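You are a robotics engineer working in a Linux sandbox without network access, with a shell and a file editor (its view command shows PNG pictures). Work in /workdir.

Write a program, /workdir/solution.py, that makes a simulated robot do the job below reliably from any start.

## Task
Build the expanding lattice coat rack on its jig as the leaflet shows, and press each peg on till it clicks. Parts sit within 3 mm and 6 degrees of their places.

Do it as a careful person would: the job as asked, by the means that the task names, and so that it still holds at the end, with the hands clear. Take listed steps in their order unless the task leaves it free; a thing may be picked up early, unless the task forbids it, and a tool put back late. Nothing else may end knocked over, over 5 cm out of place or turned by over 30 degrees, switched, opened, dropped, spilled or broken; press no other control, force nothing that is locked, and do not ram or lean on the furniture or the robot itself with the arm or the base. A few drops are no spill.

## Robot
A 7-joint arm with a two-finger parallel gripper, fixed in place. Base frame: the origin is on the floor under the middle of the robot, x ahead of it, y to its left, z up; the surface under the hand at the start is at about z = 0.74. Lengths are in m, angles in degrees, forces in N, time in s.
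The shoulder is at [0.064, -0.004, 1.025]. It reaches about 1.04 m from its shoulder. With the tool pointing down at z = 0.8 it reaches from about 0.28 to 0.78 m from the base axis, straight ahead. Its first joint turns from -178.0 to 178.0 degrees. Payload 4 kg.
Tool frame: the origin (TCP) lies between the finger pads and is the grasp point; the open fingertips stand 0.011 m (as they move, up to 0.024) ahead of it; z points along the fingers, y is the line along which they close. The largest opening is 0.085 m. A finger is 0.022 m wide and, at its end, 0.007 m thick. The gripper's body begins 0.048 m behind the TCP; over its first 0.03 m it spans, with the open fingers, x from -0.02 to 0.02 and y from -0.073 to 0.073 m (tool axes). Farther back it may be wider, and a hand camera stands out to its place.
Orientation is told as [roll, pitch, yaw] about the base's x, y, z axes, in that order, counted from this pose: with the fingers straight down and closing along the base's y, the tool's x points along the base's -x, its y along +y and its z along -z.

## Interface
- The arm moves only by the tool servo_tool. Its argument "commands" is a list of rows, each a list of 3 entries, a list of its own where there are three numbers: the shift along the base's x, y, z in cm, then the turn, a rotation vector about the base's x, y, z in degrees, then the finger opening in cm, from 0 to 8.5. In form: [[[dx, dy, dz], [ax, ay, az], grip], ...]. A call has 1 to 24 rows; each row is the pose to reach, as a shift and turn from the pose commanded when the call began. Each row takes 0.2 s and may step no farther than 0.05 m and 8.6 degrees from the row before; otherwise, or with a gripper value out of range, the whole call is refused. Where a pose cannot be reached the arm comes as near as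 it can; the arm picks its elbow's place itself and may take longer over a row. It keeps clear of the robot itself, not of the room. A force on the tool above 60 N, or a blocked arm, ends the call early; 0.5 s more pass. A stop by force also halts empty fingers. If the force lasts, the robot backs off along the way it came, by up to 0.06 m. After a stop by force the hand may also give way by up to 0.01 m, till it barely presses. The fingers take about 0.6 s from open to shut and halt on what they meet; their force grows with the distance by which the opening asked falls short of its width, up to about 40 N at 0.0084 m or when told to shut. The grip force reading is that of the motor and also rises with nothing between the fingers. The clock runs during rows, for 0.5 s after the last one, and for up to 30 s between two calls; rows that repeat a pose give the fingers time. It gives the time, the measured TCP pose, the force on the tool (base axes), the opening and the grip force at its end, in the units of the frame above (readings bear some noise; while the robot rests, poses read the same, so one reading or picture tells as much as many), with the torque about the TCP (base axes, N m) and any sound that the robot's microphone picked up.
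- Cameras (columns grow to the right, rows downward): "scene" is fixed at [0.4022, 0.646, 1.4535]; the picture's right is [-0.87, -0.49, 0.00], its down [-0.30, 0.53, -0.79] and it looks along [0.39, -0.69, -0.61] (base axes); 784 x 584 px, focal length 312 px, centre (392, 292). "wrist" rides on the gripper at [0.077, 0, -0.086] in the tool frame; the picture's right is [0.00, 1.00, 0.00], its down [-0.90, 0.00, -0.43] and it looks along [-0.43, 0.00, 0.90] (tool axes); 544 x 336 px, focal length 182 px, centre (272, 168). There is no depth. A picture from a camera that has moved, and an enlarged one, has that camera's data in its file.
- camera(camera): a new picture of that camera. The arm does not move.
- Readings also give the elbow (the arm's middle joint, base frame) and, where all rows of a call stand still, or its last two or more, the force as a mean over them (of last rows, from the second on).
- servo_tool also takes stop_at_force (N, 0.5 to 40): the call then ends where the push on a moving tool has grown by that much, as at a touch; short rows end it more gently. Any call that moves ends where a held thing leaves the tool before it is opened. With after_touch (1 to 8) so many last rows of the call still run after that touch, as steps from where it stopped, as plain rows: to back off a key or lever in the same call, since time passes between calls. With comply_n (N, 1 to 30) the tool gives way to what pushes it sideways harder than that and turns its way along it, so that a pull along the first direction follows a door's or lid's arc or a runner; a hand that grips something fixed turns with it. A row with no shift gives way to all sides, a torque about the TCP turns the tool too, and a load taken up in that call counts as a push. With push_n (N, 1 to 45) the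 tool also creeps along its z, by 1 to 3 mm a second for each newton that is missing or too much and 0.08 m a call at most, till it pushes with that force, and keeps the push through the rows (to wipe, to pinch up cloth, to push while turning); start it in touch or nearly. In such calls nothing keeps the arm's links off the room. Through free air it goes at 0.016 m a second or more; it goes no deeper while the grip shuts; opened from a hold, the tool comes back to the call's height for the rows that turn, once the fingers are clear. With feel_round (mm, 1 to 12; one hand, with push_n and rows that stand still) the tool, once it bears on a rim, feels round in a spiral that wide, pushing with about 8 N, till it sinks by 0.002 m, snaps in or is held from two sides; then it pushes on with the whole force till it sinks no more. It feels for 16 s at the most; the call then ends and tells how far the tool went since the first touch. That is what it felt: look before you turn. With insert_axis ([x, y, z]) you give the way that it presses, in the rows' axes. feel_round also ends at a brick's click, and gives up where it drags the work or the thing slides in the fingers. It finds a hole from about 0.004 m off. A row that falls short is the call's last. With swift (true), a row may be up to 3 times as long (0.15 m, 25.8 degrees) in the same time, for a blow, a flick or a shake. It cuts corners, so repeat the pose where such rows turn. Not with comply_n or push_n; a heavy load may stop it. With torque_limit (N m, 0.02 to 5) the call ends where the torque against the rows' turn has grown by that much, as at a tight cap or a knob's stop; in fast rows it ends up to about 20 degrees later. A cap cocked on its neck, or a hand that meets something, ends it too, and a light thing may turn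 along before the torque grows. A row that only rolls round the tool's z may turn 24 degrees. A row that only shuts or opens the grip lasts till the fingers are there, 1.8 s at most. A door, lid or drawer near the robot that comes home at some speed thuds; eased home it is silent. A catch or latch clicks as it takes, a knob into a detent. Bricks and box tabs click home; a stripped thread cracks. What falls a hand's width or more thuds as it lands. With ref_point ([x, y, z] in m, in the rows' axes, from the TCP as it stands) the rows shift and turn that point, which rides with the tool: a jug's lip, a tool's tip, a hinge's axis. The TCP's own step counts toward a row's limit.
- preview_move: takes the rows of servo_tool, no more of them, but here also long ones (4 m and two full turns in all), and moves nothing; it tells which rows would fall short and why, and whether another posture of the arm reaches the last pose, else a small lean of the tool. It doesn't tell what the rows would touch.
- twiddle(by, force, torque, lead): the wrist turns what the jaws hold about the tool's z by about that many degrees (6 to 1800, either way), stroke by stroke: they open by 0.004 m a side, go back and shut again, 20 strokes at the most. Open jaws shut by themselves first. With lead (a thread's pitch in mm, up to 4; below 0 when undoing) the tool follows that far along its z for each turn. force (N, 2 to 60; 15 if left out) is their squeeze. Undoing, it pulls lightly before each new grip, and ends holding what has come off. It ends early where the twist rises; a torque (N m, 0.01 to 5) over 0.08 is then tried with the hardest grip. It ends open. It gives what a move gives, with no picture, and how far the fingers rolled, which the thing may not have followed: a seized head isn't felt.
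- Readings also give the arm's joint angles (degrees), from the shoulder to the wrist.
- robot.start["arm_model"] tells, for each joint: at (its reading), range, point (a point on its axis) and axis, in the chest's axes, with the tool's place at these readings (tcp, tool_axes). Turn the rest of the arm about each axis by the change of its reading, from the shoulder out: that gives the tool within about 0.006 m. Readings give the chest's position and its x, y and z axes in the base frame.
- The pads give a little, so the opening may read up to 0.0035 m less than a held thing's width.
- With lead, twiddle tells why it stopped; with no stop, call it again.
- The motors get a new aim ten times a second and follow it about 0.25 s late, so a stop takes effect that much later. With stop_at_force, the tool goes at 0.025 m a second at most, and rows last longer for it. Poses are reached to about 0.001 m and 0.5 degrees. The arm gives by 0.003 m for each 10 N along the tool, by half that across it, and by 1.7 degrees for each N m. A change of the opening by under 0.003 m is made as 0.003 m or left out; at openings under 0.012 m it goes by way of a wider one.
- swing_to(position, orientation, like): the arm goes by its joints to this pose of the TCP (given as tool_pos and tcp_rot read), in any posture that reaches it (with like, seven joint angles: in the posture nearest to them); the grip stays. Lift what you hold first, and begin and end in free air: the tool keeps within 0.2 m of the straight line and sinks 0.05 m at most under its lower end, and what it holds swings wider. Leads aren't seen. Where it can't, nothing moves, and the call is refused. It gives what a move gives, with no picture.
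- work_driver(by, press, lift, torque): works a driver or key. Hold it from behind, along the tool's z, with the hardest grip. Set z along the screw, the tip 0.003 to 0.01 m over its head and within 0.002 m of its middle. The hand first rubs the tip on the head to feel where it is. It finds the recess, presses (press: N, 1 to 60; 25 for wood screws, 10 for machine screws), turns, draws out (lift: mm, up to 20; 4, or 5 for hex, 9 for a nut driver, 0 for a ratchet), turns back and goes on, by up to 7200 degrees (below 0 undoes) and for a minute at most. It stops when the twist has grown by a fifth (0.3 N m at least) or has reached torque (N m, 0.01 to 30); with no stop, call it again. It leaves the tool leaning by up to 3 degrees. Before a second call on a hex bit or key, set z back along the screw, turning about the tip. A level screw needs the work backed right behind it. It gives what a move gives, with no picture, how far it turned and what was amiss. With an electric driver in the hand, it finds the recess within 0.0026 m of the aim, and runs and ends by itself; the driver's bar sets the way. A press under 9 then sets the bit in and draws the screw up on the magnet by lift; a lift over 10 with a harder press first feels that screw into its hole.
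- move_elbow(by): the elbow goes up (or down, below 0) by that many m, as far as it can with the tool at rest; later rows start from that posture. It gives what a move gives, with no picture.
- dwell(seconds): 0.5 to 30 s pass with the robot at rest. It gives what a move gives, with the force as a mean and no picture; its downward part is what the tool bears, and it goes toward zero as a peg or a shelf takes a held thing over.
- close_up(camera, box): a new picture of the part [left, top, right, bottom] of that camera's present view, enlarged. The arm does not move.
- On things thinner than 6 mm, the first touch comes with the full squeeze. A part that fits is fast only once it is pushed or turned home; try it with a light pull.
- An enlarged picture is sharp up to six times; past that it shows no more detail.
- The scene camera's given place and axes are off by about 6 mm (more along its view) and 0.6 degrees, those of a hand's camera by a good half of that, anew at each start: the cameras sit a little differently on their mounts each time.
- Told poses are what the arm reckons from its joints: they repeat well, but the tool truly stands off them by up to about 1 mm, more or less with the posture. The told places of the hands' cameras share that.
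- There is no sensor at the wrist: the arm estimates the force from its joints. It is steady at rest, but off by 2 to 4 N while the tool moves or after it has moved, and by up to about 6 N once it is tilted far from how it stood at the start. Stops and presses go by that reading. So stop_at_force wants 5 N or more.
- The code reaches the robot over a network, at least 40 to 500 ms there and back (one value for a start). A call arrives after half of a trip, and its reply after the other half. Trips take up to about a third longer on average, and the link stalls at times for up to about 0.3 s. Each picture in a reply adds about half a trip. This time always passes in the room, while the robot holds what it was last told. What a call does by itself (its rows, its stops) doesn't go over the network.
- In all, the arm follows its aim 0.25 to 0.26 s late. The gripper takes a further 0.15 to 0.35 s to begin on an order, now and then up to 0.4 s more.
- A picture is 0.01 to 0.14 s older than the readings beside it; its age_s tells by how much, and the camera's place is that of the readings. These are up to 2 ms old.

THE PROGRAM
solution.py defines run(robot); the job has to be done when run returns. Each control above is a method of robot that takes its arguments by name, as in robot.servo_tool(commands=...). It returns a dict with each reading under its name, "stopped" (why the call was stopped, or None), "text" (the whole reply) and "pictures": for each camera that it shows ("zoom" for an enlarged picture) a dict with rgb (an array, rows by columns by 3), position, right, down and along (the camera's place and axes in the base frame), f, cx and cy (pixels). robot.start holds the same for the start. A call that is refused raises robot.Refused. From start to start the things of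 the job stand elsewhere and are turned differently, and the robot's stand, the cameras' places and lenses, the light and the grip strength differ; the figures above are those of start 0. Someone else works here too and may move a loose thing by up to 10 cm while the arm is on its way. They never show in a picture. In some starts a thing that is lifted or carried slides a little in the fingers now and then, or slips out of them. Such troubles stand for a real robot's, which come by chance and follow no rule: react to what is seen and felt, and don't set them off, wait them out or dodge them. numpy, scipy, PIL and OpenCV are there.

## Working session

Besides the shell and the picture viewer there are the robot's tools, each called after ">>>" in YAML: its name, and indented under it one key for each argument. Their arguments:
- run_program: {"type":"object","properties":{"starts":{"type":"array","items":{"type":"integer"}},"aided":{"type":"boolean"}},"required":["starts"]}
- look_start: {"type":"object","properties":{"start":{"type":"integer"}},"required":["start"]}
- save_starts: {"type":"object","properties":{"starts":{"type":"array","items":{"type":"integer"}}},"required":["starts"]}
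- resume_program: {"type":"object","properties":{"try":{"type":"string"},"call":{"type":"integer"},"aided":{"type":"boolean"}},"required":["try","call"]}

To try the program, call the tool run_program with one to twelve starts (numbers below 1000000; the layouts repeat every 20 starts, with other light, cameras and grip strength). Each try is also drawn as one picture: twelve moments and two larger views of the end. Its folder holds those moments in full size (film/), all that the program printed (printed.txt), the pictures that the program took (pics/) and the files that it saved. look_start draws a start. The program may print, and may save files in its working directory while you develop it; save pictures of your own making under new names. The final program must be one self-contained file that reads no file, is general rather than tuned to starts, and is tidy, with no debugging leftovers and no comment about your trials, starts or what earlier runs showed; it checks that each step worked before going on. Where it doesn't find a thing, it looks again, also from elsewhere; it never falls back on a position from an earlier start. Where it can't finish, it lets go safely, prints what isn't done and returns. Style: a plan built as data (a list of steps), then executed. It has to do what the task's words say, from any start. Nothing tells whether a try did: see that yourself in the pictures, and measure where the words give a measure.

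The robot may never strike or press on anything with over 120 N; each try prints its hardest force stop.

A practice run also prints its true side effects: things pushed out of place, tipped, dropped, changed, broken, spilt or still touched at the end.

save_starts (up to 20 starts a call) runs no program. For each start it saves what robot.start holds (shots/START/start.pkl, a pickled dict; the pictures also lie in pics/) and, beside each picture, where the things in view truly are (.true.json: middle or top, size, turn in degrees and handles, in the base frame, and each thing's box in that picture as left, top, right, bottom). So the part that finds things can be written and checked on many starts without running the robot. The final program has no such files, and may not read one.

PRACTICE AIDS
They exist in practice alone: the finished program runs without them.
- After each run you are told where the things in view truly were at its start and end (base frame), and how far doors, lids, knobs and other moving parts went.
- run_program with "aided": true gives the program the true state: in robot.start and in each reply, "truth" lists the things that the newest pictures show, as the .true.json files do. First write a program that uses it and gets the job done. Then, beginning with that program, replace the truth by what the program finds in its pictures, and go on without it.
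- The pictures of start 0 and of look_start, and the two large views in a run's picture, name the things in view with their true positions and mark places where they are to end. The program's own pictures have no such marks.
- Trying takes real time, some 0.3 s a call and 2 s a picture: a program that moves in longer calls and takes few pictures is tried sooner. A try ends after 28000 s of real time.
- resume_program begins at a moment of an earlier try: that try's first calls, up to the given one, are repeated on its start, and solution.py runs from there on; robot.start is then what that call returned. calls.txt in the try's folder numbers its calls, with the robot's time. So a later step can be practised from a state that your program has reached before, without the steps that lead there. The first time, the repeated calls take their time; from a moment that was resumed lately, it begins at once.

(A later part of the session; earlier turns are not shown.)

>>> run_program:
  starts: [4,6,19,10,11,13]

```text
start 4: the program ran to its end; ended at 1470 s after 771 calls; force stops 0; side effects: none; picture: runs/018_start4/film.png
truly, at the start (base frame, m): pivot pin middle [0.596, 0.237, 0.766], turned -90.0 degrees; pivot pin middle [0.642, 0.237, 0.766], turned -90.0 degrees; pivot pin middle [0.688, 0.237, 0.766], turned -90.0 degrees; pivot pin middle [0.734, 0.237, 0.766], turned -90.0 degrees; pivot pin middle [0.619, 0.193, 0.766], turned -90.0 degrees; pivot pin middle [0.665, 0.193, 0.766], turned -90.0 degrees; pivot pin middle [0.711, 0.193, 0.766], turned -90.0 degrees; short slat middle [0.785, -0.451, 0.753], turned 16.0 degrees; long slat middle [0.685, -0.306, 0.755], turned 0.0 degrees; short slat middle [0.549, -0.438, 0.753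], turned 0.0 degrees; short slat middle [0.747, -0.365, 0.755], turned -3.0 degrees; long slat middle [0.685, -0.25, 0.755], turned 0.0 degrees; short slat middle [0.476, -0.283, 0.745], turned -34.0 degrees; coat peg middle [0.596, 0.347, 0.775], turned 0.0 degrees; coat peg middle [0.642, 0.347, 0.775], turned 0.0 degrees; coat peg middle [0.688, 0.347, 0.775], turned 0.0 degrees
truly, at the end (base frame, m): pivot pin middle [0.636, 0.045, 0.766], turned -151.0 degrees; pivot pin middle [0.56, -0.014, 0.769], turned -152.0 degrees; pivot pin middle [0.849, 0.135, 0.746], turned -179.0 degrees; short slat middle [0.425, -0.067, 0.763], turned -155.0 degrees; long slat middle [0.553, 0.0, 0.77], turned 29.0 degrees; short slat middle [0.673, 0.076, 0.766], turned 36.0 degrees; short slat middle [0.431, -0.077, 0.751], turned -156.0 degrees; long slat middle [0.557, -0.01, 0.77], turned -151.0 degrees; short slat middle [0.687, 0.06, 0.766], turned -135.0 degrees; coat peg middle [0.596, 0.347, 0.775], turned 0.0 degrees; coat peg middle [0.642, 0.347, 0.775], turned 0.0 degrees; coat peg middle [0.688, 0.347, 0.775], turned 0.0 degrees; coat peg middle [0.734, 0.347, 0.775], turned 0.0 degrees; coat peg middle [0.452, -0.017, 0.773], turned 29.0 degrees; coat peg middle [0.368, -0.057, 0.751], turned 24.0 degrees; coat peg middle [0.457, -0.014, 0.752], turned 21.0 degrees
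[64] Trying to fit the pin at far right: the arm stopped: stopped in row 6: the held thing left the tool; the commanded pose is now the measured one.
[208] Trying to fit the pin at left: the arm stopped: stopped in row 5: the held thing left the tool; the commanded pose is now the measured one.
[383] Trying to fit the short slat at right - far right: the short slat isn't properly between the fingers.
[391] Trying to fit the short slat at right - far right: the short slat isn't where it was.
[416] Trying to fit the short slat at right - far right: the fingers met something beside the short slat.
[429] Trying to fit the short slat at right - far right: the fingers met something beside the short slat.
[442] Trying to fit the short slat at right - far right: the fingers met something beside the short slat.
[459] Trying to fit the short slat at right - far right: the short slat isn't where it was.
[474] Trying to fit the short slat at right - far right: the fingers met something beside the short slat.
[535] Trying to fit the peg at right: the peg isn't on its seat.
[596] Trying to fit the peg at near right: the peg isn't on its seat.
[617] Trying to fit the peg at near right: the peg sits too askew in the fingers.
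[646] Trying to fit the pin at far left: the fingers met something beside the pin.
[652] Trying to fit the pin at far left: there is no room to grasp the pin.
[664] Trying to fit the pin at far left: the fingers met something beside the pin.
[670] Trying to fit the pin at far left: the pin isn't where it was.
[678] Trying to fit the pin at far left: there is no room to grasp the pin.
[692] Trying to fit the pin at far left: the pin isn't properly between the fingers.
[699] Trying to fit the pin at far left: the pin isn't where it was.
[709] Trying to fit the pin at far left: the pin isn't where it was.
[717] Trying to fit the pin at far left: the pin isn't where it was.
[750] Trying to fit the pin at far left: the pin isn't properly between the fingers.
[756] Trying to fit the pin at far left: the pin isn't where it was.
[770] Trying to fit the pin at far left: there is no room to grasp the pin.
[770] Giving up: too many tries to fit the pin at far left.
[771] Not done: fit the pin at far left; fit the pin at left; fit the short slat at left - far left; fit the long slat at near right - middle - far left; fi

start 6: the program ran to its end; ended at 1674 s after 776 calls; force stops 0; side effects: none; picture: runs/018_start6/film.png
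truly, at the start (base frame, m): pivot pin middle [0.596, 0.237, 0.766], turned -90.0 degrees; pivot pin middle [0.642, 0.237, 0.766], turned -90.0 degrees; pivot pin middle [0.688, 0.237, 0.766], turned -90.0 degrees; pivot pin middle [0.734, 0.237, 0.766], turned -90.0 degrees; pivot pin middle [0.619, 0.193, 0.766], turned -90.0 degrees; pivot pin middle [0.665, 0.193, 0.766], turned -90.0 degrees; pivot pin middle [0.711, 0.193, 0.766], turned -90.0 degrees; short slat middle [0.757, -0.424, 0.755], turned 13.0 degrees; long slat middle [0.685, -0.306, 0.755], turned 0.0 degrees; short slat middle [0.593, -0.457, 0.75], turned -4.0 degrees; short slat middle [0.751, -0.357, 0.755], turned -2.0 degrees; long slat middle [0.627, -0.229, 0.755], turned -9.0 degrees; short slat middle [0.527, -0.387, 0.751], turned 17.0 degrees; coat peg middle [0.596, 0.347, 0.775], turned 0.0 degrees; coat peg middle [0.642, 0.347, 0.775], turned 0.0 degrees; coat peg middle [0.688, 0.347, 0.775], turned 0.0 degrees
truly, at the end (base frame, m): pivot pin middle [0.591, 0.031, 0.759], turned -150.0 degrees; pivot pin middle [0.546, -0.059, 0.774], turned -147.0 degrees; pivot pin middle [0.663, -0.011, 0.774], turned -103.0 degrees; pivot pin middle [0.67, 0.085, 0.774], turned -117.0 degrees; short slat middle [0.645, 0.044, 0.774], turned 58.0 degrees; long slat middle [0.544, -0.043, 0.776], turned -7.0 degrees; short slat middle [0.449, -0.128, 0.764], turned 165.0 degrees; short slat middle [0.667, 0.037, 0.765], turned -94.0 degrees; long slat middle [0.548, -0.059, 0.765], turned -122.0 degrees; short slat middle [0.426, -0.074, 0.751], turned -119.0 degrees; coat peg middle [0.596, 0.347, 0.775], turned 0.0 degrees; coat peg middle [0.642, 0.347, 0.775], turned 0.0 degrees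; coat peg middle [0.688, 0.347, 0.775], turned 0.0 degrees; coat peg middle [0.734, 0.347, 0.775], turned 0.0 degrees; coat peg middle [0.493, -0.141, 0.8], turned -61.0 degrees; coat peg middle [0.401, -0.116, 0.794], turned -62.0 degrees
[318] Trying to fit the peg at right: the peg isn't on its seat.
[378] Trying to fit the peg at near right: the peg isn't on its seat.
[399] Trying to fit the peg at near right: the peg sits too askew in the fingers.
[445] Trying to fit the pin at far left: no pin is in sight.
[475] Trying to fit the pin at far left: no pin is in sight.
[505] Trying to fit the pin at far left: no pin is in sight.
[535] Trying to fit the pin at far left: no pin is in sight.
[565] Trying to fit the pin at far left: no pin is in sight.
[595] Trying to fit the pin at far left: no pin is in sight.
[625] Trying to fit the pin at far left: no pin is in sight.
[655] Trying to fit the pin at far left: no pin is in sight.
[685] Trying to fit the pin at far left: no pin is in sight.
[715] Trying to fit the pin at far left: no pin is in sight.
[745] Trying to fit the pin at far left: no pin is in sight.
[775] Trying to fit the pin at far left: no pin is in sight.
[775] Giving up: too many tries to fit the pin at far left.
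[776] Not done: fit the pin at far left; fit the pin at left; fit the short slat at left - far left; fit the long slat at near right - middle - far left; fi

start 19: the program ran to its end; ended at 1884 s after 844 calls; force stops 0; side effects: none; picture: runs/018_start19/film.png
truly, at the start (base frame, m): pivot pin middle [0.596, 0.237, 0.766], turned -90.0 degrees; pivot pin middle [0.642, 0.237, 0.766], turned -90.0 degrees; pivot pin middle [0.688, 0.237, 0.766], turned -90.0 degrees; pivot pin middle [0.734, 0.237, 0.766], turned -90.0 degrees; pivot pin middle [0.619, 0.193, 0.766], turned -90.0 degrees; pivot pin middle [0.665, 0.193, 0.766], turned -90.0 degrees; pivot pin middle [0.711, 0.193, 0.766], turned -90.0 degrees; short slat middle [0.774, -0.428, 0.755], turned 28.0 degrees; long slat middle [0.719, -0.304, 0.755], turned 3.0 degrees; short slat middle [0.588, -0.454, 0.75], turned 0.0 degrees; short slat middle [0.765, -0.349, 0.755], turned -1.0 degrees; long slat middle [0.624, -0.228, 0.755], turned -7.0 degrees; short slat middle [0.52, -0.343, 0.751], turned 10.0 degrees; coat peg middle [0.596, 0.347, 0.775], turned 0.0 degrees; coat peg middle [0.642, 0.347, 0.775], turned 0.0 degrees; coat peg middle [0.688, 0.347, 0.775], turned 0.0 degrees
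truly, at the end (base frame, m): pivot pin middle [0.637, -0.057, 0.774], turned -133.0 degrees; pivot pin middle [0.677, 0.03, 0.774], turned -128.0 degrees; short slat middle [0.629, 0.035, 0.777], turned 174.0 degrees; long slat middle [0.542, -0.046, 0.77], turned -6.0 degrees; short slat middle [0.452, -0.128, 0.762], turned 174.0 degrees; short slat middle [0.426, -0.08, 0.751], turned -116.0 degrees; long slat middle [0.542, -0.046, 0.76], turned -115.0 degrees; short slat middle [0.657, -0.014, 0.765], turned -115.0 degrees; coat peg middle [0.596, 0.347, 0.775], turned 0.0 degrees; coat peg middle [0.404, -0.124, 0.794], turned -71.0 degrees; coat peg middle [0.688, 0.347, 0.775], turned 0.0 degrees; coat peg middle [0.734, 0.347, 0.775], turned 0.0 degrees; coat peg middle [0.447, -0.034, 0.8], turned -84.0 degrees; coat peg middle [0.499, -0.134, 0.797], turned -54.0 degrees; coat peg middle [0.711, 0.303, 0.775], turned 0.0 degrees
[328] Trying to fit the short slat at right - far right: the short slat isn't properly between the fingers.
[446] Trying to fit the peg at near right: the peg isn't on its seat.
[467] Trying to fit the peg at near right: the peg sits too askew in the fingers.
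[513] Trying to fit the pin at far left: no pin is in sight.
[543] Trying to fit the pin at far left: no pin is in sight.
[573] Trying to fit the pin at far left: no pin is in sight.
[603] Trying to fit the pin at far left: no pin is in sight.
[633] Trying to fit the pin at far left: no pin is in sight.
[663] Trying to fit the pin at far left: no pin is in sight.
[693] Trying to fit the pin at far left: no pin is in sight.
[723] Trying to fit the pin at far left: no pin is in sight.
[753] Trying to fit the pin at far left: no pin is in sight.
[783] Trying to fit the pin at far left: no pin is in sight.
[813] Trying to fit the pin at far left: no pin is in sight.
[843] Trying to fit the pin at far left: no pin is in sight.
[843] Giving up: too many tries to fit the pin at far left.
[844] Not done: fit the pin at far left; fit the pin at left; fit the short slat at left - far left; fit the long slat at near right - middle - far left; fi

start 10: the program ran to its end; ended at 1862 s after 790 calls; force stops 0; side effects: none; picture: runs/018_start10/film.png
truly, at the start (base frame, m): pivot pin middle [0.596, 0.237, 0.766], turned -113.0 degrees; pivot pin middle [0.642, 0.237, 0.766], turned -90.0 degrees; pivot pin middle [0.688, 0.237, 0.766], turned -90.0 degrees; pivot pin middle [0.735, 0.238, 0.766], turned -90.0 degrees; pivot pin middle [0.619, 0.193, 0.766], turned -90.0 degrees; pivot pin middle [0.665, 0.193, 0.766], turned -90.0 degrees; pivot pin middle [0.711, 0.193, 0.766], turned -90.0 degrees; short slat middle [0.786, -0.433, 0.755], turned 24.0 degrees; long slat middle [0.685, -0.306, 0.755], turned 0.0 degrees; short slat middle [0.631, -0.464, 0.745], turned 20.0 degrees; short slat middle [0.825, -0.367, 0.753], turned -4.0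 degrees; long slat middle [0.651, -0.244, 0.755], turned 4.0 degrees; short slat middle [0.584, -0.36, 0.755], turned 6.0 degrees; coat peg middle [0.596, 0.347, 0.775], turned 0.0 degrees; coat peg middle [0.642, 0.347, 0.775], turned 0.0 degrees; coat peg middle [0.688, 0.347, 0.775], turned 0.0 degrees
truly, at the end (base frame, m): pivot pin middle [0.582, -0.055, 0.775], turned -141.0 degrees; pivot pin middle [0.677, 0.054, 0.774], turned -111.0 degrees; short slat middle [0.493, -0.099, 0.751], turned 86.0 degrees; long slat middle [0.546, 0.028, 0.776], turned 57.0 degrees; short slat middle [0.629, 0.048, 0.78], turned 7.0 degrees; short slat middle [0.534, -0.148, 0.77], turned -2.0 degrees; long slat middle [0.583, -0.054, 0.766], turned -89.0 degrees; short slat middle [0.698, 0.011, 0.765], turned -65.0 degrees; coat peg middle [0.596, 0.347, 0.775], turned 0.0 degrees; coat peg middle [0.642, 0.347, 0.775], turned 0.0 degrees; coat peg middle [0.688, 0.347, 0.775], turned 0.0 degrees; coat peg middle [0.734, 0.347, 0.775], turned 0.0 degrees; coat peg middle [0.576, -0.149, 0.811], turned -51.0 degrees; coat peg middle [0.481, -0.146, 0.794], turned -56.0 degrees; coat peg middle [0.455, -0.029, 0.751], turned 50.0 degrees
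[213] Trying to fit the short slat at near right - right: the short slat isn't properly between the fingers.
[390] Trying to fit the peg at near right: the peg isn't on its seat.
[413] Trying to fit the peg at near right: the peg sits too askew in the fingers.
[417] Putting it down by feel: the peg can't be made out in the fingers.
[459] Trying to fit the pin at far left: no pin is in sight.
[489] Trying to fit the pin at far left: no pin is in sight.
[519] Trying to fit the pin at far left: no pin is in sight.
[549] Trying to fit the pin at far left: no pin is in sight.
[579] Trying to fit the pin at far left: no pin is in sight.
[609] Trying to fit the pin at far left: no pin is in sight.
[639] Trying to fit the pin at far left: no pin is in sight.
[669] Trying to fit the pin at far left: no pin is in sight.
[699] Trying to fit the pin at far left: no pin is in sight.
[729] Trying to fit the pin at far left: no pin is in sight.
[759] Trying to fit the pin at far left: no pin is in sight.
[789] Trying to fit the pin at far left: no pin is in sight.
[789] Giving up: too many tries to fit the pin at far left.
[790] Not done: fit the pin at far left; fit the pin at left; fit the short slat at left - far left; fit the long slat at near right - middle - far left; fi

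start 11: the program ran to its end; ended at 748 s after 491 calls; force stops 0; side effects: none; picture: runs/018_start11/film.png
truly, at the start (base frame, m): pivot pin middle [0.596, 0.237, 0.766], turned -90.0 degrees; pivot pin middle [0.642, 0.237, 0.766], turned -90.0 degrees; pivot pin middle [0.688, 0.237, 0.766], turned -90.0 degrees; pivot pin middle [0.734, 0.237, 0.766], turned -90.0 degrees; pivot pin middle [0.619, 0.193, 0.766], turned -90.0 degrees; pivot pin middle [0.665, 0.193, 0.766], turned -90.0 degrees; pivot pin middle [0.711, 0.193, 0.766], turned -90.0 degrees; short slat middle [0.764, -0.461, 0.751], turned 22.0 degrees; long slat middle [0.686, -0.311, 0.755], turned -4.0 degrees; short slat middle [0.536, -0.431, 0.752], turned 11.0 degrees; short slat middle [0.771, -0.371, 0.755], turned 9.0 degrees; long slat middle [0.685, -0.25, 0.755], turned 0.0 degrees; short slat middle [0.608, -0.362, 0.755], turned -2.0 degrees; coat peg middle [0.596, 0.347, 0.775], turned 0.0 degrees; coat peg middle [0.642, 0.347, 0.775], turned 0.0 degrees; coat peg middle [0.688, 0.347, 0.775], turned 0.0 degrees
truly, at the end (base frame, m): short slat middle [0.684, -0.127, 0.77], turned 45.0 degrees; long slat middle [0.65, -0.025, 0.77], turned 45.0 degrees; short slat middle [0.616, 0.077, 0.77], turned 45.0 degrees; short slat middle [0.616, -0.127, 0.76], turned -45.0 degrees; long slat middle [0.65, -0.025, 0.76], turned -45.0 degrees; short slat middle [0.684, 0.077, 0.76], turned -45.0 degrees; coat peg middle [0.582, 0.043, 0.804], turned 0.0 degrees; coat peg middle [0.649, -0.025, 0.804], turned 0.0 degrees; coat peg middle [0.717, 0.043, 0.804], turned 0.0 degrees; coat peg middle [0.649, 0.111, 0.804], turned -1.0 degrees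; coat peg middle [0.717, -0.093, 0.804], turned 1.0 degrees; coat peg middle [0.649, -0.161, 0.804], turned 0.0 degrees; coat peg middle [0.581, -0.093, 0.804], turned 0.0 degrees
[368] Trying to fit the peg at near right: the peg isn't on its seat.
[491] The rack is built and every peg has clicked.

start 13: the program ran to its end; ended at 949 s after 543 calls; force stops 0; side effects: none; picture: runs/018_start13/film.png
truly, at the start (base frame, m): pivot pin middle [0.596, 0.237, 0.766], turned -90.0 degrees; pivot pin middle [0.642, 0.237, 0.766], turned -90.0 degrees; pivot pin middle [0.688, 0.237, 0.766], turned -90.0 degrees; pivot pin middle [0.734, 0.237, 0.766], turned -90.0 degrees; pivot pin middle [0.619, 0.193, 0.766], turned -90.0 degrees; pivot pin middle [0.665, 0.193, 0.766], turned -90.0 degrees; pivot pin middle [0.711, 0.194, 0.766], turned -93.0 degrees; short slat middle [0.78, -0.425, 0.755], turned 15.0 degrees; long slat middle [0.685, -0.306, 0.755], turned 0.0 degrees; short slat middle [0.531, -0.453, 0.745], turned -12.0 degrees; short slat middle [0.774, -0.351, 0.755], turned 5.0 degrees; long slat middle [0.624, -0.242, 0.755], turned 9.0 degrees; short slat middle [0.616, -0.385, 0.755], turned 5.0 degrees; coat peg middle [0.596, 0.347, 0.775], turned 0.0 degrees; coat peg middle [0.642, 0.347, 0.775], turned 0.0 degrees; coat peg middle [0.688, 0.347, 0.775], turned 0.0 degrees
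truly, at the end (base frame, m): short slat middle [0.616, 0.077, 0.77], turned 45.0 degrees; long slat middle [0.65, -0.025, 0.77], turned 45.0 degrees; short slat middle [0.683, -0.126, 0.77], turned 45.0 degrees; short slat middle [0.684, 0.077, 0.76], turned -45.0 degrees; long slat middle [0.65, -0.025, 0.76], turned -45.0 degrees; short slat middle [0.616, -0.127, 0.76], turned -45.0 degrees; coat peg middle [0.649, 0.111, 0.804], turned 0.0 degrees; coat peg middle [0.717, 0.044, 0.804], turned -1.0 degrees; coat peg middle [0.581, 0.043, 0.804], turned 0.0 degrees; coat peg middle [0.649, -0.16, 0.804], turned 0.0 degrees; coat peg middle [0.581, -0.093, 0.804], turned 0.0 degrees; coat peg middle [0.717, -0.093, 0.804], turned 15.0 degrees; coat peg middle [0.649, -0.025, 0.804], turned 0.0 degrees
[285] Trying to fit the peg at right: the peg isn't where it was.
[453] Trying to fit the peg at near left: the peg isn't where it was.
[491] Trying to fit the peg at left: the peg has moved.
[497] Trying to fit the peg at left: there is no free way for the hand.
[503] Trying to fit the peg at left: the peg isn't where it was.
[543] Not done: press the peg at near left.
```

```bash
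cd /workdir; awk -F'[][ ]' '$2>=310 && $2<=412' runs/018_start6/dbg.txt | grep -v "still\|as held\|mate\|  press" | cut -c1-170; echo; grep -h "in place.*peg" runs/018*/dbg.txt runs/017*/dbg.txt | awk '{print $(NF-2), $NF}' | sort -k2 -n | head -30 | tr '\n' ';'
```

```text
[311 438s]   down [ 1.1 -0.   3.1 -0.2  0.1  0. ] [-2.9  1.4  5.8]
[312 440s]   twisted 4.5 [ 0.7  0.1  2.6  0.1 -0.4  0. ] [-1.1  0.8  5.6]
[314 443s]   twisted 8.0 [-0.2  0.3 -0.6  0.1 -0.4 -0.1] [-2.2 -0.4  5.1]
[318 447s]   in place fit the peg at right [-0.2 -0.3 -0.7  0.5 -0.2 -0. ] 0.88 1.25 0.68
[318 447s]   in place fit the peg at right [-0.2 -0.3 -4.7  0.5 -0.2 -0. ] 0.88 4.9 0.68
[318 447s]   in place fit the peg at right [-2.1 -0.4  0.6  0.1  1.8  0. ] 0.52 2.29 0.65
[318 447s] ## Trying to fit the peg at right: the peg isn't on its seat.
[318 447s] fit the peg at right upset
[320 449s]   in place fit the peg at right [-0.1  0.3 -0.6  0.7 -0.2 -0. ] 0.93 0.92 0.77
[321 449s]   in place fit the short slat at near left - left [-0.2 -0.4 -0.6 -0.1  0.1  0. ] 0.97 0.84 0.94
[322 449s]   in place fit the long slat at near right - middle - far left [-0.3  0.  -0.5  4.2  0.6 -0.3] 0.97 2.78 0.99
[322 449s] press the peg at right 
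[329 458s] !! heard: snap
[330 460s] fit the peg at far right 
[334 464s]   located peg [619.1 303.9 747.6  -0.   -0.   -0. ] 0 0.92 1.0
[334 464s]   grasp [619.1 303.9 811.3 180.    0.    0. ] held [  0.    0.   63.6 180.    0.    0. ] 32.7
[339 470s]   gripped 22.8 [ 0.1 -0.2 -0.4  0.2  0.   0. ]
[344 478s]   in hand [ 0.1 -0.1  0.5 -1.1 -0.1  0. ] 0.99 22.8
[346 480s]   down [ 0.5  0.3  2.   0.2 -0.1  0. ] [-1.4  1.2  4. ]
[347 483s]   twisted 4.5 [-0.9  0.4 -1.1  0.2 -0.2 -0.1] [0.1 0.  2.4]
[351 486s]   in place fit the peg at far right [ 0.   0.2 -0.6  0.1  0.9  0. ] 0.88 1.25 0.8
[351 486s] press the peg at far right 
[357 494s] !! heard: snap
[358 495s] fit the peg at near right 
[362 500s]   located peg [711.2 303.8 748.4  -0.   -0.   -0. ] 0 0.88 1.0
[362 500s]   grasp [710.  303.8 812.9 180.   -5.    0. ] held [ -4.4   0.   64.4 180.   -5.    0. ] 32.7
[367 505s]   gripped 22.8 [-0.6 -0.3 -0.2  0.  -0.1 -0. ]
[371 512s]   in hand [ 0.   0.3 -0.1 -0.9 -0.1  0. ] 0.94 22.8
[373 515s]   down [-0.   0.3  2.2  0.2  0.2  0. ] [-1.4  0.3  3.4]
[374 518s]   twisted 4.5 [-1.4  0.2 -0.6  0.  -0.3 -0. ] [0.7 0.3 0.5]
[378 521s]   in place fit the peg at near right [-0.1 -0.  -0.3 -0.8  1.9 -0. ] 0.94 2.08 0.71
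[378 521s]   in place fit the peg at near right [-0.8 -0.1 -7.3 -1.   0.7 -0. ] 0.68 7.7 0.71
[378 521s]   in place fit the peg at near right [-0.1  0.   6.2 -0.8  1.8 -0. ] 0.94 6.91 0.71
[378 521s] ## Trying to fit the peg at near right: the peg isn't on its seat.
[378 521s] fit the peg at near right upset
[380 523s]   in place fit the peg at near right [-0.6  0.5 -1.1 -0.5  1.6 -0. ] 0.86 2.06 0.68
[380 523s]   in place fit the peg at near right [-0.5  0.6 -2.1  0.8 -0.1 -0. ] 0.49 2.46 0.74
[380 523s]   in place fit the peg at near right [-0.8  0.4  4.9 -0.4  1.6 -0. ] 0.87 5.35 0.68
[381 523s]   in place fit the short slat at near left - left [-0.1 -0.  -0.4 -0.1  0.1  0. ] 0.97 0.55 0.94
[382 523s]   in place fit the long slat at near right - middle - far left [ 0.   0.7 -1.2  4.4 -0.2 -0.4] 0.92 3.04 1.0
[384 526s]   spotted peg True [583.3 -91.2 780.4  -0.    0.   -0. ] 0 0.97 1.0 False
[384 526s] fit the peg at near right 
[388 530s]   located peg [583.5 -91.2 781.8   0.   -0.   -0. ] 0 0.78 0.99
[388 530s]   located peg [583.5 -91.2 781.8   0.   -0.   -0. ] 0 0.78 0.99
[388 530s]   located peg [540.6 -96.5 756.4  -0.    0.   -0. ] 0 0.29 0.0
[388 530s]   located peg [ 561.3 -123.2  768.2 -176.1   75.6  -86.1] 0 0.28 0.47
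[388 530s]   located peg [ 561.3 -123.2  768.2 -176.1   75.6  -86.1] 0 0.28 0.47
[388 530s]   grasp [583.5 -91.2 845.4 180.    0.    0. ] held [   0.    -0.    63.6 -180.     0.     0. ] 32.7
[393 540s]   gripped 22.8 [-0.3 -0.9  0.2  0.3  0.1  0.1]
[397 544s]   in hand [ 10.7   0.5   2.1  -1.2 -10.9  -0. ] 0.95 22.8
[399 546s]   in hand [ 11.4   1.7   1.4   1.9 -13.3  -0.3] 0.89 22.8
[399 546s] ## Trying to fit the peg at near right: the peg sits too askew in the fingers.
[399 546s] fit the peg at near right upset
[403 552s]   in hand [ 4.6 -2.4  0.2 -2.2 -5.6  0.1] 0.84 22.8
[403 552s]   put down [450.8 -29.1 802.7 180.   29.7 -90. ] [449.4 -24.1 741.4  -1.8   0.  -89.8]
[409 563s]   in place fit the peg at near right [-2.6 -0.1 -0.7  0.3  2.5  0. ] 0.15 2.93 0.0
[409 563s]   in place fit the peg at near right [-2.9 -0.2 -0.5 -0.4  4.4 -0. ] 0.14 3.33 0.0
[409 563s]   in place fit the peg at near right [ 0.2 -0.7  0.3 -1.2  0.4  0. ] 0.09 0.97 0.02
[410 563s]   in place fit the short slat at near left - left [ 0.2  0.   0.6 -0.8 -0.7  0.5] 0.11 1.66 0.01
[411 563s]   in place fit the long slat at near right - middle - far left [ 0.8  0.7  1.1 -1.2  2.5  0.3] 0.2 6.41 0.38
[412 563s]   in place fit the short slat at left - far left [-2.1  1.5  1.   0.1  0.2  0.1] 0.11 2.83 0.31

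0.05 0.0;0.06 0.0;0.14 0.0;0.15 0.0;0.15 0.0;0.08 0.01;0.09 0.01;0.19 0.01;0.19 0.01;0.02 0.02;0.09 0.02;0.19 0.02;0.19 0.02;0.1 0.04;0.12 0.06;0.14 0.06;0.14 0.06;0.13 0.07;0.16 0.07;0.09 0.1;0.1 0.11;0.19 0.12;0.19 0.12;0.2 0.16;0.08 0.51;0.7 0.59;0.95 0.59;0.95 0.59;0.95 0.59;0.47 0.61;
```

```bash
cd /workdir && awk -F'[][ ]' '($2>=281 && $2<=292) || ($2>=449 && $2<=456) || ($2>=484 && $2<=512) || $2>=535' runs/018_start13/dbg.txt | grep -v "as held\|mate\|  press\|in place fit" | cut -c1-170; echo; awk -F'[][ ]' '$2>=372 && $2<=500' runs/018_start4/dbg.txt | grep -v "as held\|mate\|  press\|in place\|upset" | cut -c1-170
```

```text
[281 454s] fit the peg at right 
[285 459s]   located peg [ 897.3 -231.9  763.3 -178.2   27.6  -95.7] 0 0.39 0.98
[285 459s]   located peg [ 899.9 -227.8  738.3   -6.2   76.2  -52.3] 0 0.37 0.9
[285 459s]   located peg [ 898.8 -227.6  742.    11.1   80.5  -33.8] 0 0.39 0.9
[285 459s]   located peg [ 906.5 -206.1  720.2   -3.5   73.2   50.1] 0 0.49 0.88
[285 459s]   located peg [ 899.9 -227.8  738.3   -6.2   76.2  -52.3] 0 0.37 0.9
[285 459s]   located peg [ 886.2 -245.3  757.6    0.1   -0.1   -0. ] 0 0.35 0.98
[285 459s]   located peg [ 873.2 -222.9  742.3    0.    -0.    -0. ] 0 0.26 0.99
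[285 459s]   located peg [ 887.9 -184.3  744.6   -0.1   -0.1    0. ] 0 0.3 0.01
[285 459s]   located peg [ 905.3 -226.   763.5   -0.     0.1   -0. ] 0 0.23 0.22
[285 459s] ## Trying to fit the peg at right: the peg isn't where it was.
[285 459s] fit the peg at right upset
[449 787s] fit the peg at near left 
[453 792s]   located peg [ 759.9  379.5  726.4    0.8   57.9 -128.9] 0 0.42 0.07
[453 792s]   located peg [733.4 348.5 749.    0.1  -0.1  -0. ] 0 0.42 0.09
[453 792s] ## Trying to fit the peg at near left: the peg isn't where it was.
[453 792s] fit the peg at near left upset
[484 838s] !! heard: snap
[485 840s] fit the peg at left 
[489 845s]   located peg [609.  491.8 753.1 179.5  77.2 176.9] 0 0.46 0.84
[489 845s]   located peg [639.6 475.  770.4   1.2  66.6  90. ] 0 0.59 0.99
[489 845s]   located peg [624.  475.9 766.7  -0.3  70.3  90.1] 0 0.68 0.85
[489 845s]   located peg [624.  475.9 766.7  -0.3  70.3  90.1] 0 0.68 0.85
[489 845s]   located peg [638.  556.1 755.2 180.   52.7  90. ] 0 0.55 1.0
[489 845s]   located peg [625.9 511.2 749.1  -0.   -0.    0. ] 0 0.45 0.91
[489 845s]   located peg [626.5 482.2 731.4   0.    0.   -0. ] 0 0.41 0.69
[489 845s]   located peg [658.4 480.4 735.8   0.   -0.    0. ] 0 0.39 0.69
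[489 845s]   located peg [660.1 516.2 742.5  -0.    0.    0. ] 0 0.49 0.99
[489 845s]   grasp [623.9 479.8 787.  180.   15.  -89.6] held [   9.     0.    18.7 -180.    85.3    0. ] 29.7
[491 859s]   still [ 0.5  0.4 -0.   0.  -0.   0. ] 0.25
[491 859s] ## Trying to fit the peg at left: the peg has moved.
[491 859s] fit the peg at left upset
[493 863s] fit the peg at left 
[497 869s]   located peg [626.5 474.2 782.9   0.4  75.1  90.4] 0 0.63 0.94
[497 869s]   located peg [ 609.2  538.2  762.3 -172.7   74.8  102.4] 0 0.55 0.85
[497 869s]   located peg [631.  484.8 743.1  -0.3  75.1  90. ] 0 0.67 0.99
[497 869s]   located peg [613.8 488.6 729.3  -3.4  75.   87.1] 0 0.61 0.94
[497 869s]   located peg [616.  491.3 752.2  -8.5  72.2  87.6] 0 0.54 0.86
[497 869s]   located peg [618.7 488.1 724.4  -0.    0.1  -0. ] 0 0.39 0.81
[497 869s]   located peg [610.2 515.7 749.2   0.   -0.    0. ] 0 0.46 0.72
[497 869s]   located peg [600.  478.3 761.8   0.1  -0.2  -0. ] 0 0.45 0.07
[497 869s]   located peg [658.3 524.2 735.    0.    0.    0. ] 0 0.42 1.0
[497 869s]   grasp [630.9 488.9 770.1 180.   15.  -89.7] held [  9.    0.   17.9  -0.   89.9 180. ] 29.7
[497 869s] ## Trying to fit the peg at left: there is no free way for the hand.
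[497 869s] fit the peg at left upset
[499 883s] fit the peg at left 
[503 889s]   located peg [633.6 476.3 772.8  -0.1  74.4  90.3] 0 0.53 0.92
[503 889s]   located peg [637.3 477.  771.3  -0.4  72.6  89.9] 0 0.54 0.95
[503 889s]   located peg [ 660.4  529.2  792.5 -178.7   64.6   90. ] 0 0.45 0.9
[503 889s]   located peg [656.8 477.9 769.9  -7.8  68.4  80.1] 0 0.5 0.95
[503 889s]   located peg [636.5 477.1 771.   -7.5  72.9  78.7] 0 0.49 0.94
[503 889s]   located peg [625.4 477.  760.2  -0.    0.   -0. ] 0 0.3 0.76
[503 889s]   located peg [654.4 506.2 761.8  -0.1  -0.2   0. ] 0 0.35 0.99
[503 889s]   located peg [645.1 503.9 767.6   0.1   0.2   0. ] 0 0.35 0.99
[503 889s]   located peg [614.3 509.2 758.5   0.    0.1   0. ] 0 0.37 0.32
[503 889s] ## Trying to fit the peg at left: the peg isn't where it was.
[503 889s] fit the peg at left upset
[507 906s]   spotted peg True [595.4 347.9 749.    0.    0.    0. ] 0 0.97 0.99 False
[507 906s] fit the peg at left 
[511 911s]   located peg [595.5 347.6 748.2   0.   -0.1  -0. ] 0 0.96 1.0
[511 911s]   grasp [595.4 347.5 811.8 180.    0.    0. ] held [   0.1   -0.    63.6 -180.     0.1    0. ] 32.7
[536 944s]   in place press the peg at right [-0.2  0.7  1.  -0.4 -0.6  0. ] 0.94 1.84 0.85
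[537 944s]   in place press the peg at far right [-0.3  0.7  0.9 -0.2 -1.4  0. ] 0.92 2.26 0.98
[538 944s]   in place press the peg at near right [-0.3  0.6  0.5  0.  -1.  -0. ] 0.92 1.52 0.81
[539 944s]   in place press the peg at middle [-0.2  0.1  0.5 -0.2 -0.7  0. ] 0.95 1.19 0.91
[540 944s]   in place press the peg at far left [-0.4  0.4  0.9 -0.1 -0.5  0. ] 0.92 1.45 0.92
[541 944s]   in place press the peg at near left [-0.1  0.2  0.9  0.1 -1.1 -0. ] 0.95 1.59 0.71
[542 944s]   in place press the peg at left [-0.3  0.4  0.7  0.3 -1.2 -0. ] 0.95 1.82 0.73
[543 949s] ## Not done: press the peg at near left.

[376 652s]   located short slat [ 785.  -450.4  753.6   17.8   -5.4   16.2] 0 0.98 0.99
[376 652s]   grasp [ 778.2 -449.6  774.6  171.5  -35.1   20.5] held [  -6.9    0.    20.7 -155.2  -30.    -0. ] 34.17
[378 656s]   still [ 0.3 -0.  -0.1  0.   0.   0.1] 0.97
[381 662s]   gripped 0.0 [ 0.7 -0.2 -0.1  0.3  0.1  0.1]
[383 665s] ## Trying to fit the short slat at right - far right: the short slat isn't properly between the fingers.
[387 669s] fit the short slat at right - far right 
[391 676s]   located short slat [ 770.6 -452.   782.5   53.5  -28.    16.6] 0 0.1 0.0
[391 676s] ## Trying to fit the short slat at right - far right: the short slat isn't where it was.
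[397 697s]   spotted short slat False [ 829.3 -505.7  742.   -11.1    4.1    6.8] 0 0.99 1.0 False
[397 697s] fit the short slat at right - far right 
[401 707s]   located short slat [ 829.4 -503.5  745.4   -0.    -0.1    7.9] 0 1.0 0.98
[401 707s]   drag [ 822.1 -499.1  774.8  180.   -45.   -31.3] [ 757.2 -472.7  774.8  180.   -45.   -31.3]
[404 715s]   touched [0.1 0.2 0.7 0.  0.3 0.4] [-3.3  0.5  1.8]
[405 719s]   dragged [ 0.4 -2.4  1.5  0.2  0.6  0.4] [ 1.3 -0.4  1.7]
[406 721s] fit the short slat at right - far right 
[410 726s]   located short slat [ 788.2 -488.5  745.    -0.4   -0.3    8.3] 0 1.0 0.97
[410 726s]   grasp [ 781.2 -486.5  770.2  170.9  -39.9   14.1] held [ -10.8    0.    22.9 -173.4  -40.     0. ] 28.01
[413 731s]   still [ 0.1  0.8 -0.  -0.   0.  -0. ] 0.87
[416 736s] ## Trying to fit the short slat at right - far right: the fingers met something beside the short slat.
[420 741s] fit the short slat at right - far right 
[424 748s]   located short slat [ 788.3 -488.5  745.    -0.4   -0.3    8.3] 0 1.0 0.97
[424 748s]   grasp [ 769.4 -488.2  770.2  170.8  -40.    14.2] held [  -1.6    0.    30.7 -173.4  -40.     0. ] 28.0
[426 752s]   still [ 0.3  0.4 -0.1 -0.   0.  -0. ] 0.86
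[429 757s] ## Trying to fit the short slat at right - far right: the fingers met something beside the short slat.
[433 761s] fit the short slat at right - far right 
[437 769s]   located short slat [ 788.4 -488.4  745.2   -0.3   -0.2    8.2] 0 1.0 0.97
[437 769s]   grasp [ 757.7 -489.8  770.1  170.9  -39.9   14.1] held [   7.6    0.    38.4 -173.3  -40.     0. ] 26.01
[439 773s]   still [ 0.   0.4 -0.1  0.   0.  -0. ] 0.87
[442 778s] ## Trying to fit the short slat at right - far right: the fingers met something beside the short slat.
[446 781s] fit the short slat at right - far right 
[450 789s]   located short slat [ 788.2 -488.4  745.2   -0.2   -0.1    8.2] 0 1.0 0.97
[450 789s]   drag [ 781.  -483.9  774.9  180.   -45.   -31.8] [ 716.  -457.9  774.9  180.   -45.   -31.8]
[453 797s]   touched [-0.1 -0.3  0.7  0.  -0.2  0.1] [-3.3 -0.5  1.9]
[454 801s]   dragged [-0.5  0.4  1.3  0.  -0.1  0.1] [-0.7  2.  -0.9]
[455 803s] fit the short slat at right - far right 
[459 808s]   located short slat [ 746.8 -468.2  756.    48.8   -0.2    8.2] 0 0.31 0.0
[459 808s]   located short slat [ 734.7 -441.2  744.8   96.7   -3.4  -89.9] 0 0.51 0.07
[459 808s] ## Trying to fit the short slat at right - far right: the short slat isn't where it was.
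[465 835s]   spotted short slat False [ 783.1 -484.9  753.5   -5.1  -11.5    9.6] 0 1.0 1.0 False
[465 835s] fit the short slat at right - far right 
[469 844s]   located short slat [ 781.6 -486.   745.1   -0.5   -0.2    8.2] 0 1.0 0.98
[469 844s]   grasp [ 743.3 -488.4  770.9  171.9  -30.    12.3] held [  20.4    0.    41.  -173.5  -30.     0. ] 27.99
[471 848s]   still [ 0.1  0.5 -0.1 -0.   0.  -0. ] 0.85
[474 853s] ## Trying to fit the short slat at right - far right: the fingers met something beside the short slat.
[478 856s] fit the short slat at right - far right 
[482 864s]   located short slat [ 781.8 -486.1  745.    -0.5   -0.4    8.3] 0 1.0 0.98
[482 864s]   grasp [ 818.2 -477.9  769.2  169.1  -49.9   16.6] held [ -41.7    0.   -13.8 -173.5  -50.     0. ] 27.99
[484 869s]   still [-0.2  0.8 -0.  -0.   0.  -0. ] 0.87
[487 874s]   gripped 22.4 [ 0.3 -0.1  0.1 -0.  -0.1 -0.1]
[493 886s]   in hand [ 1.3 -0.1 -1.9 -0.2  0.4  0.4] 0.88 22.4
[493 886s]   put down [449.8  12.3 772.6 180.  -50.3  90. ] [449.6 -23.9 747.3   6.3   0.   90.4]
[497 893s] fit the short slat at right - far right 
```

```bash
cd /workdir && ls && wc -l src/*.py
```

```text
dev
pics
runs
shots
solution.py
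src
start0
   84 src/10_geometry.py
  198 src/20_shapes.py
  262 src/30_vision.py
  200 src/40_finding.py
  103 src/50_arm.py
  183 src/60_grasps.py
  627 src/70_job.py
 1657 total
```

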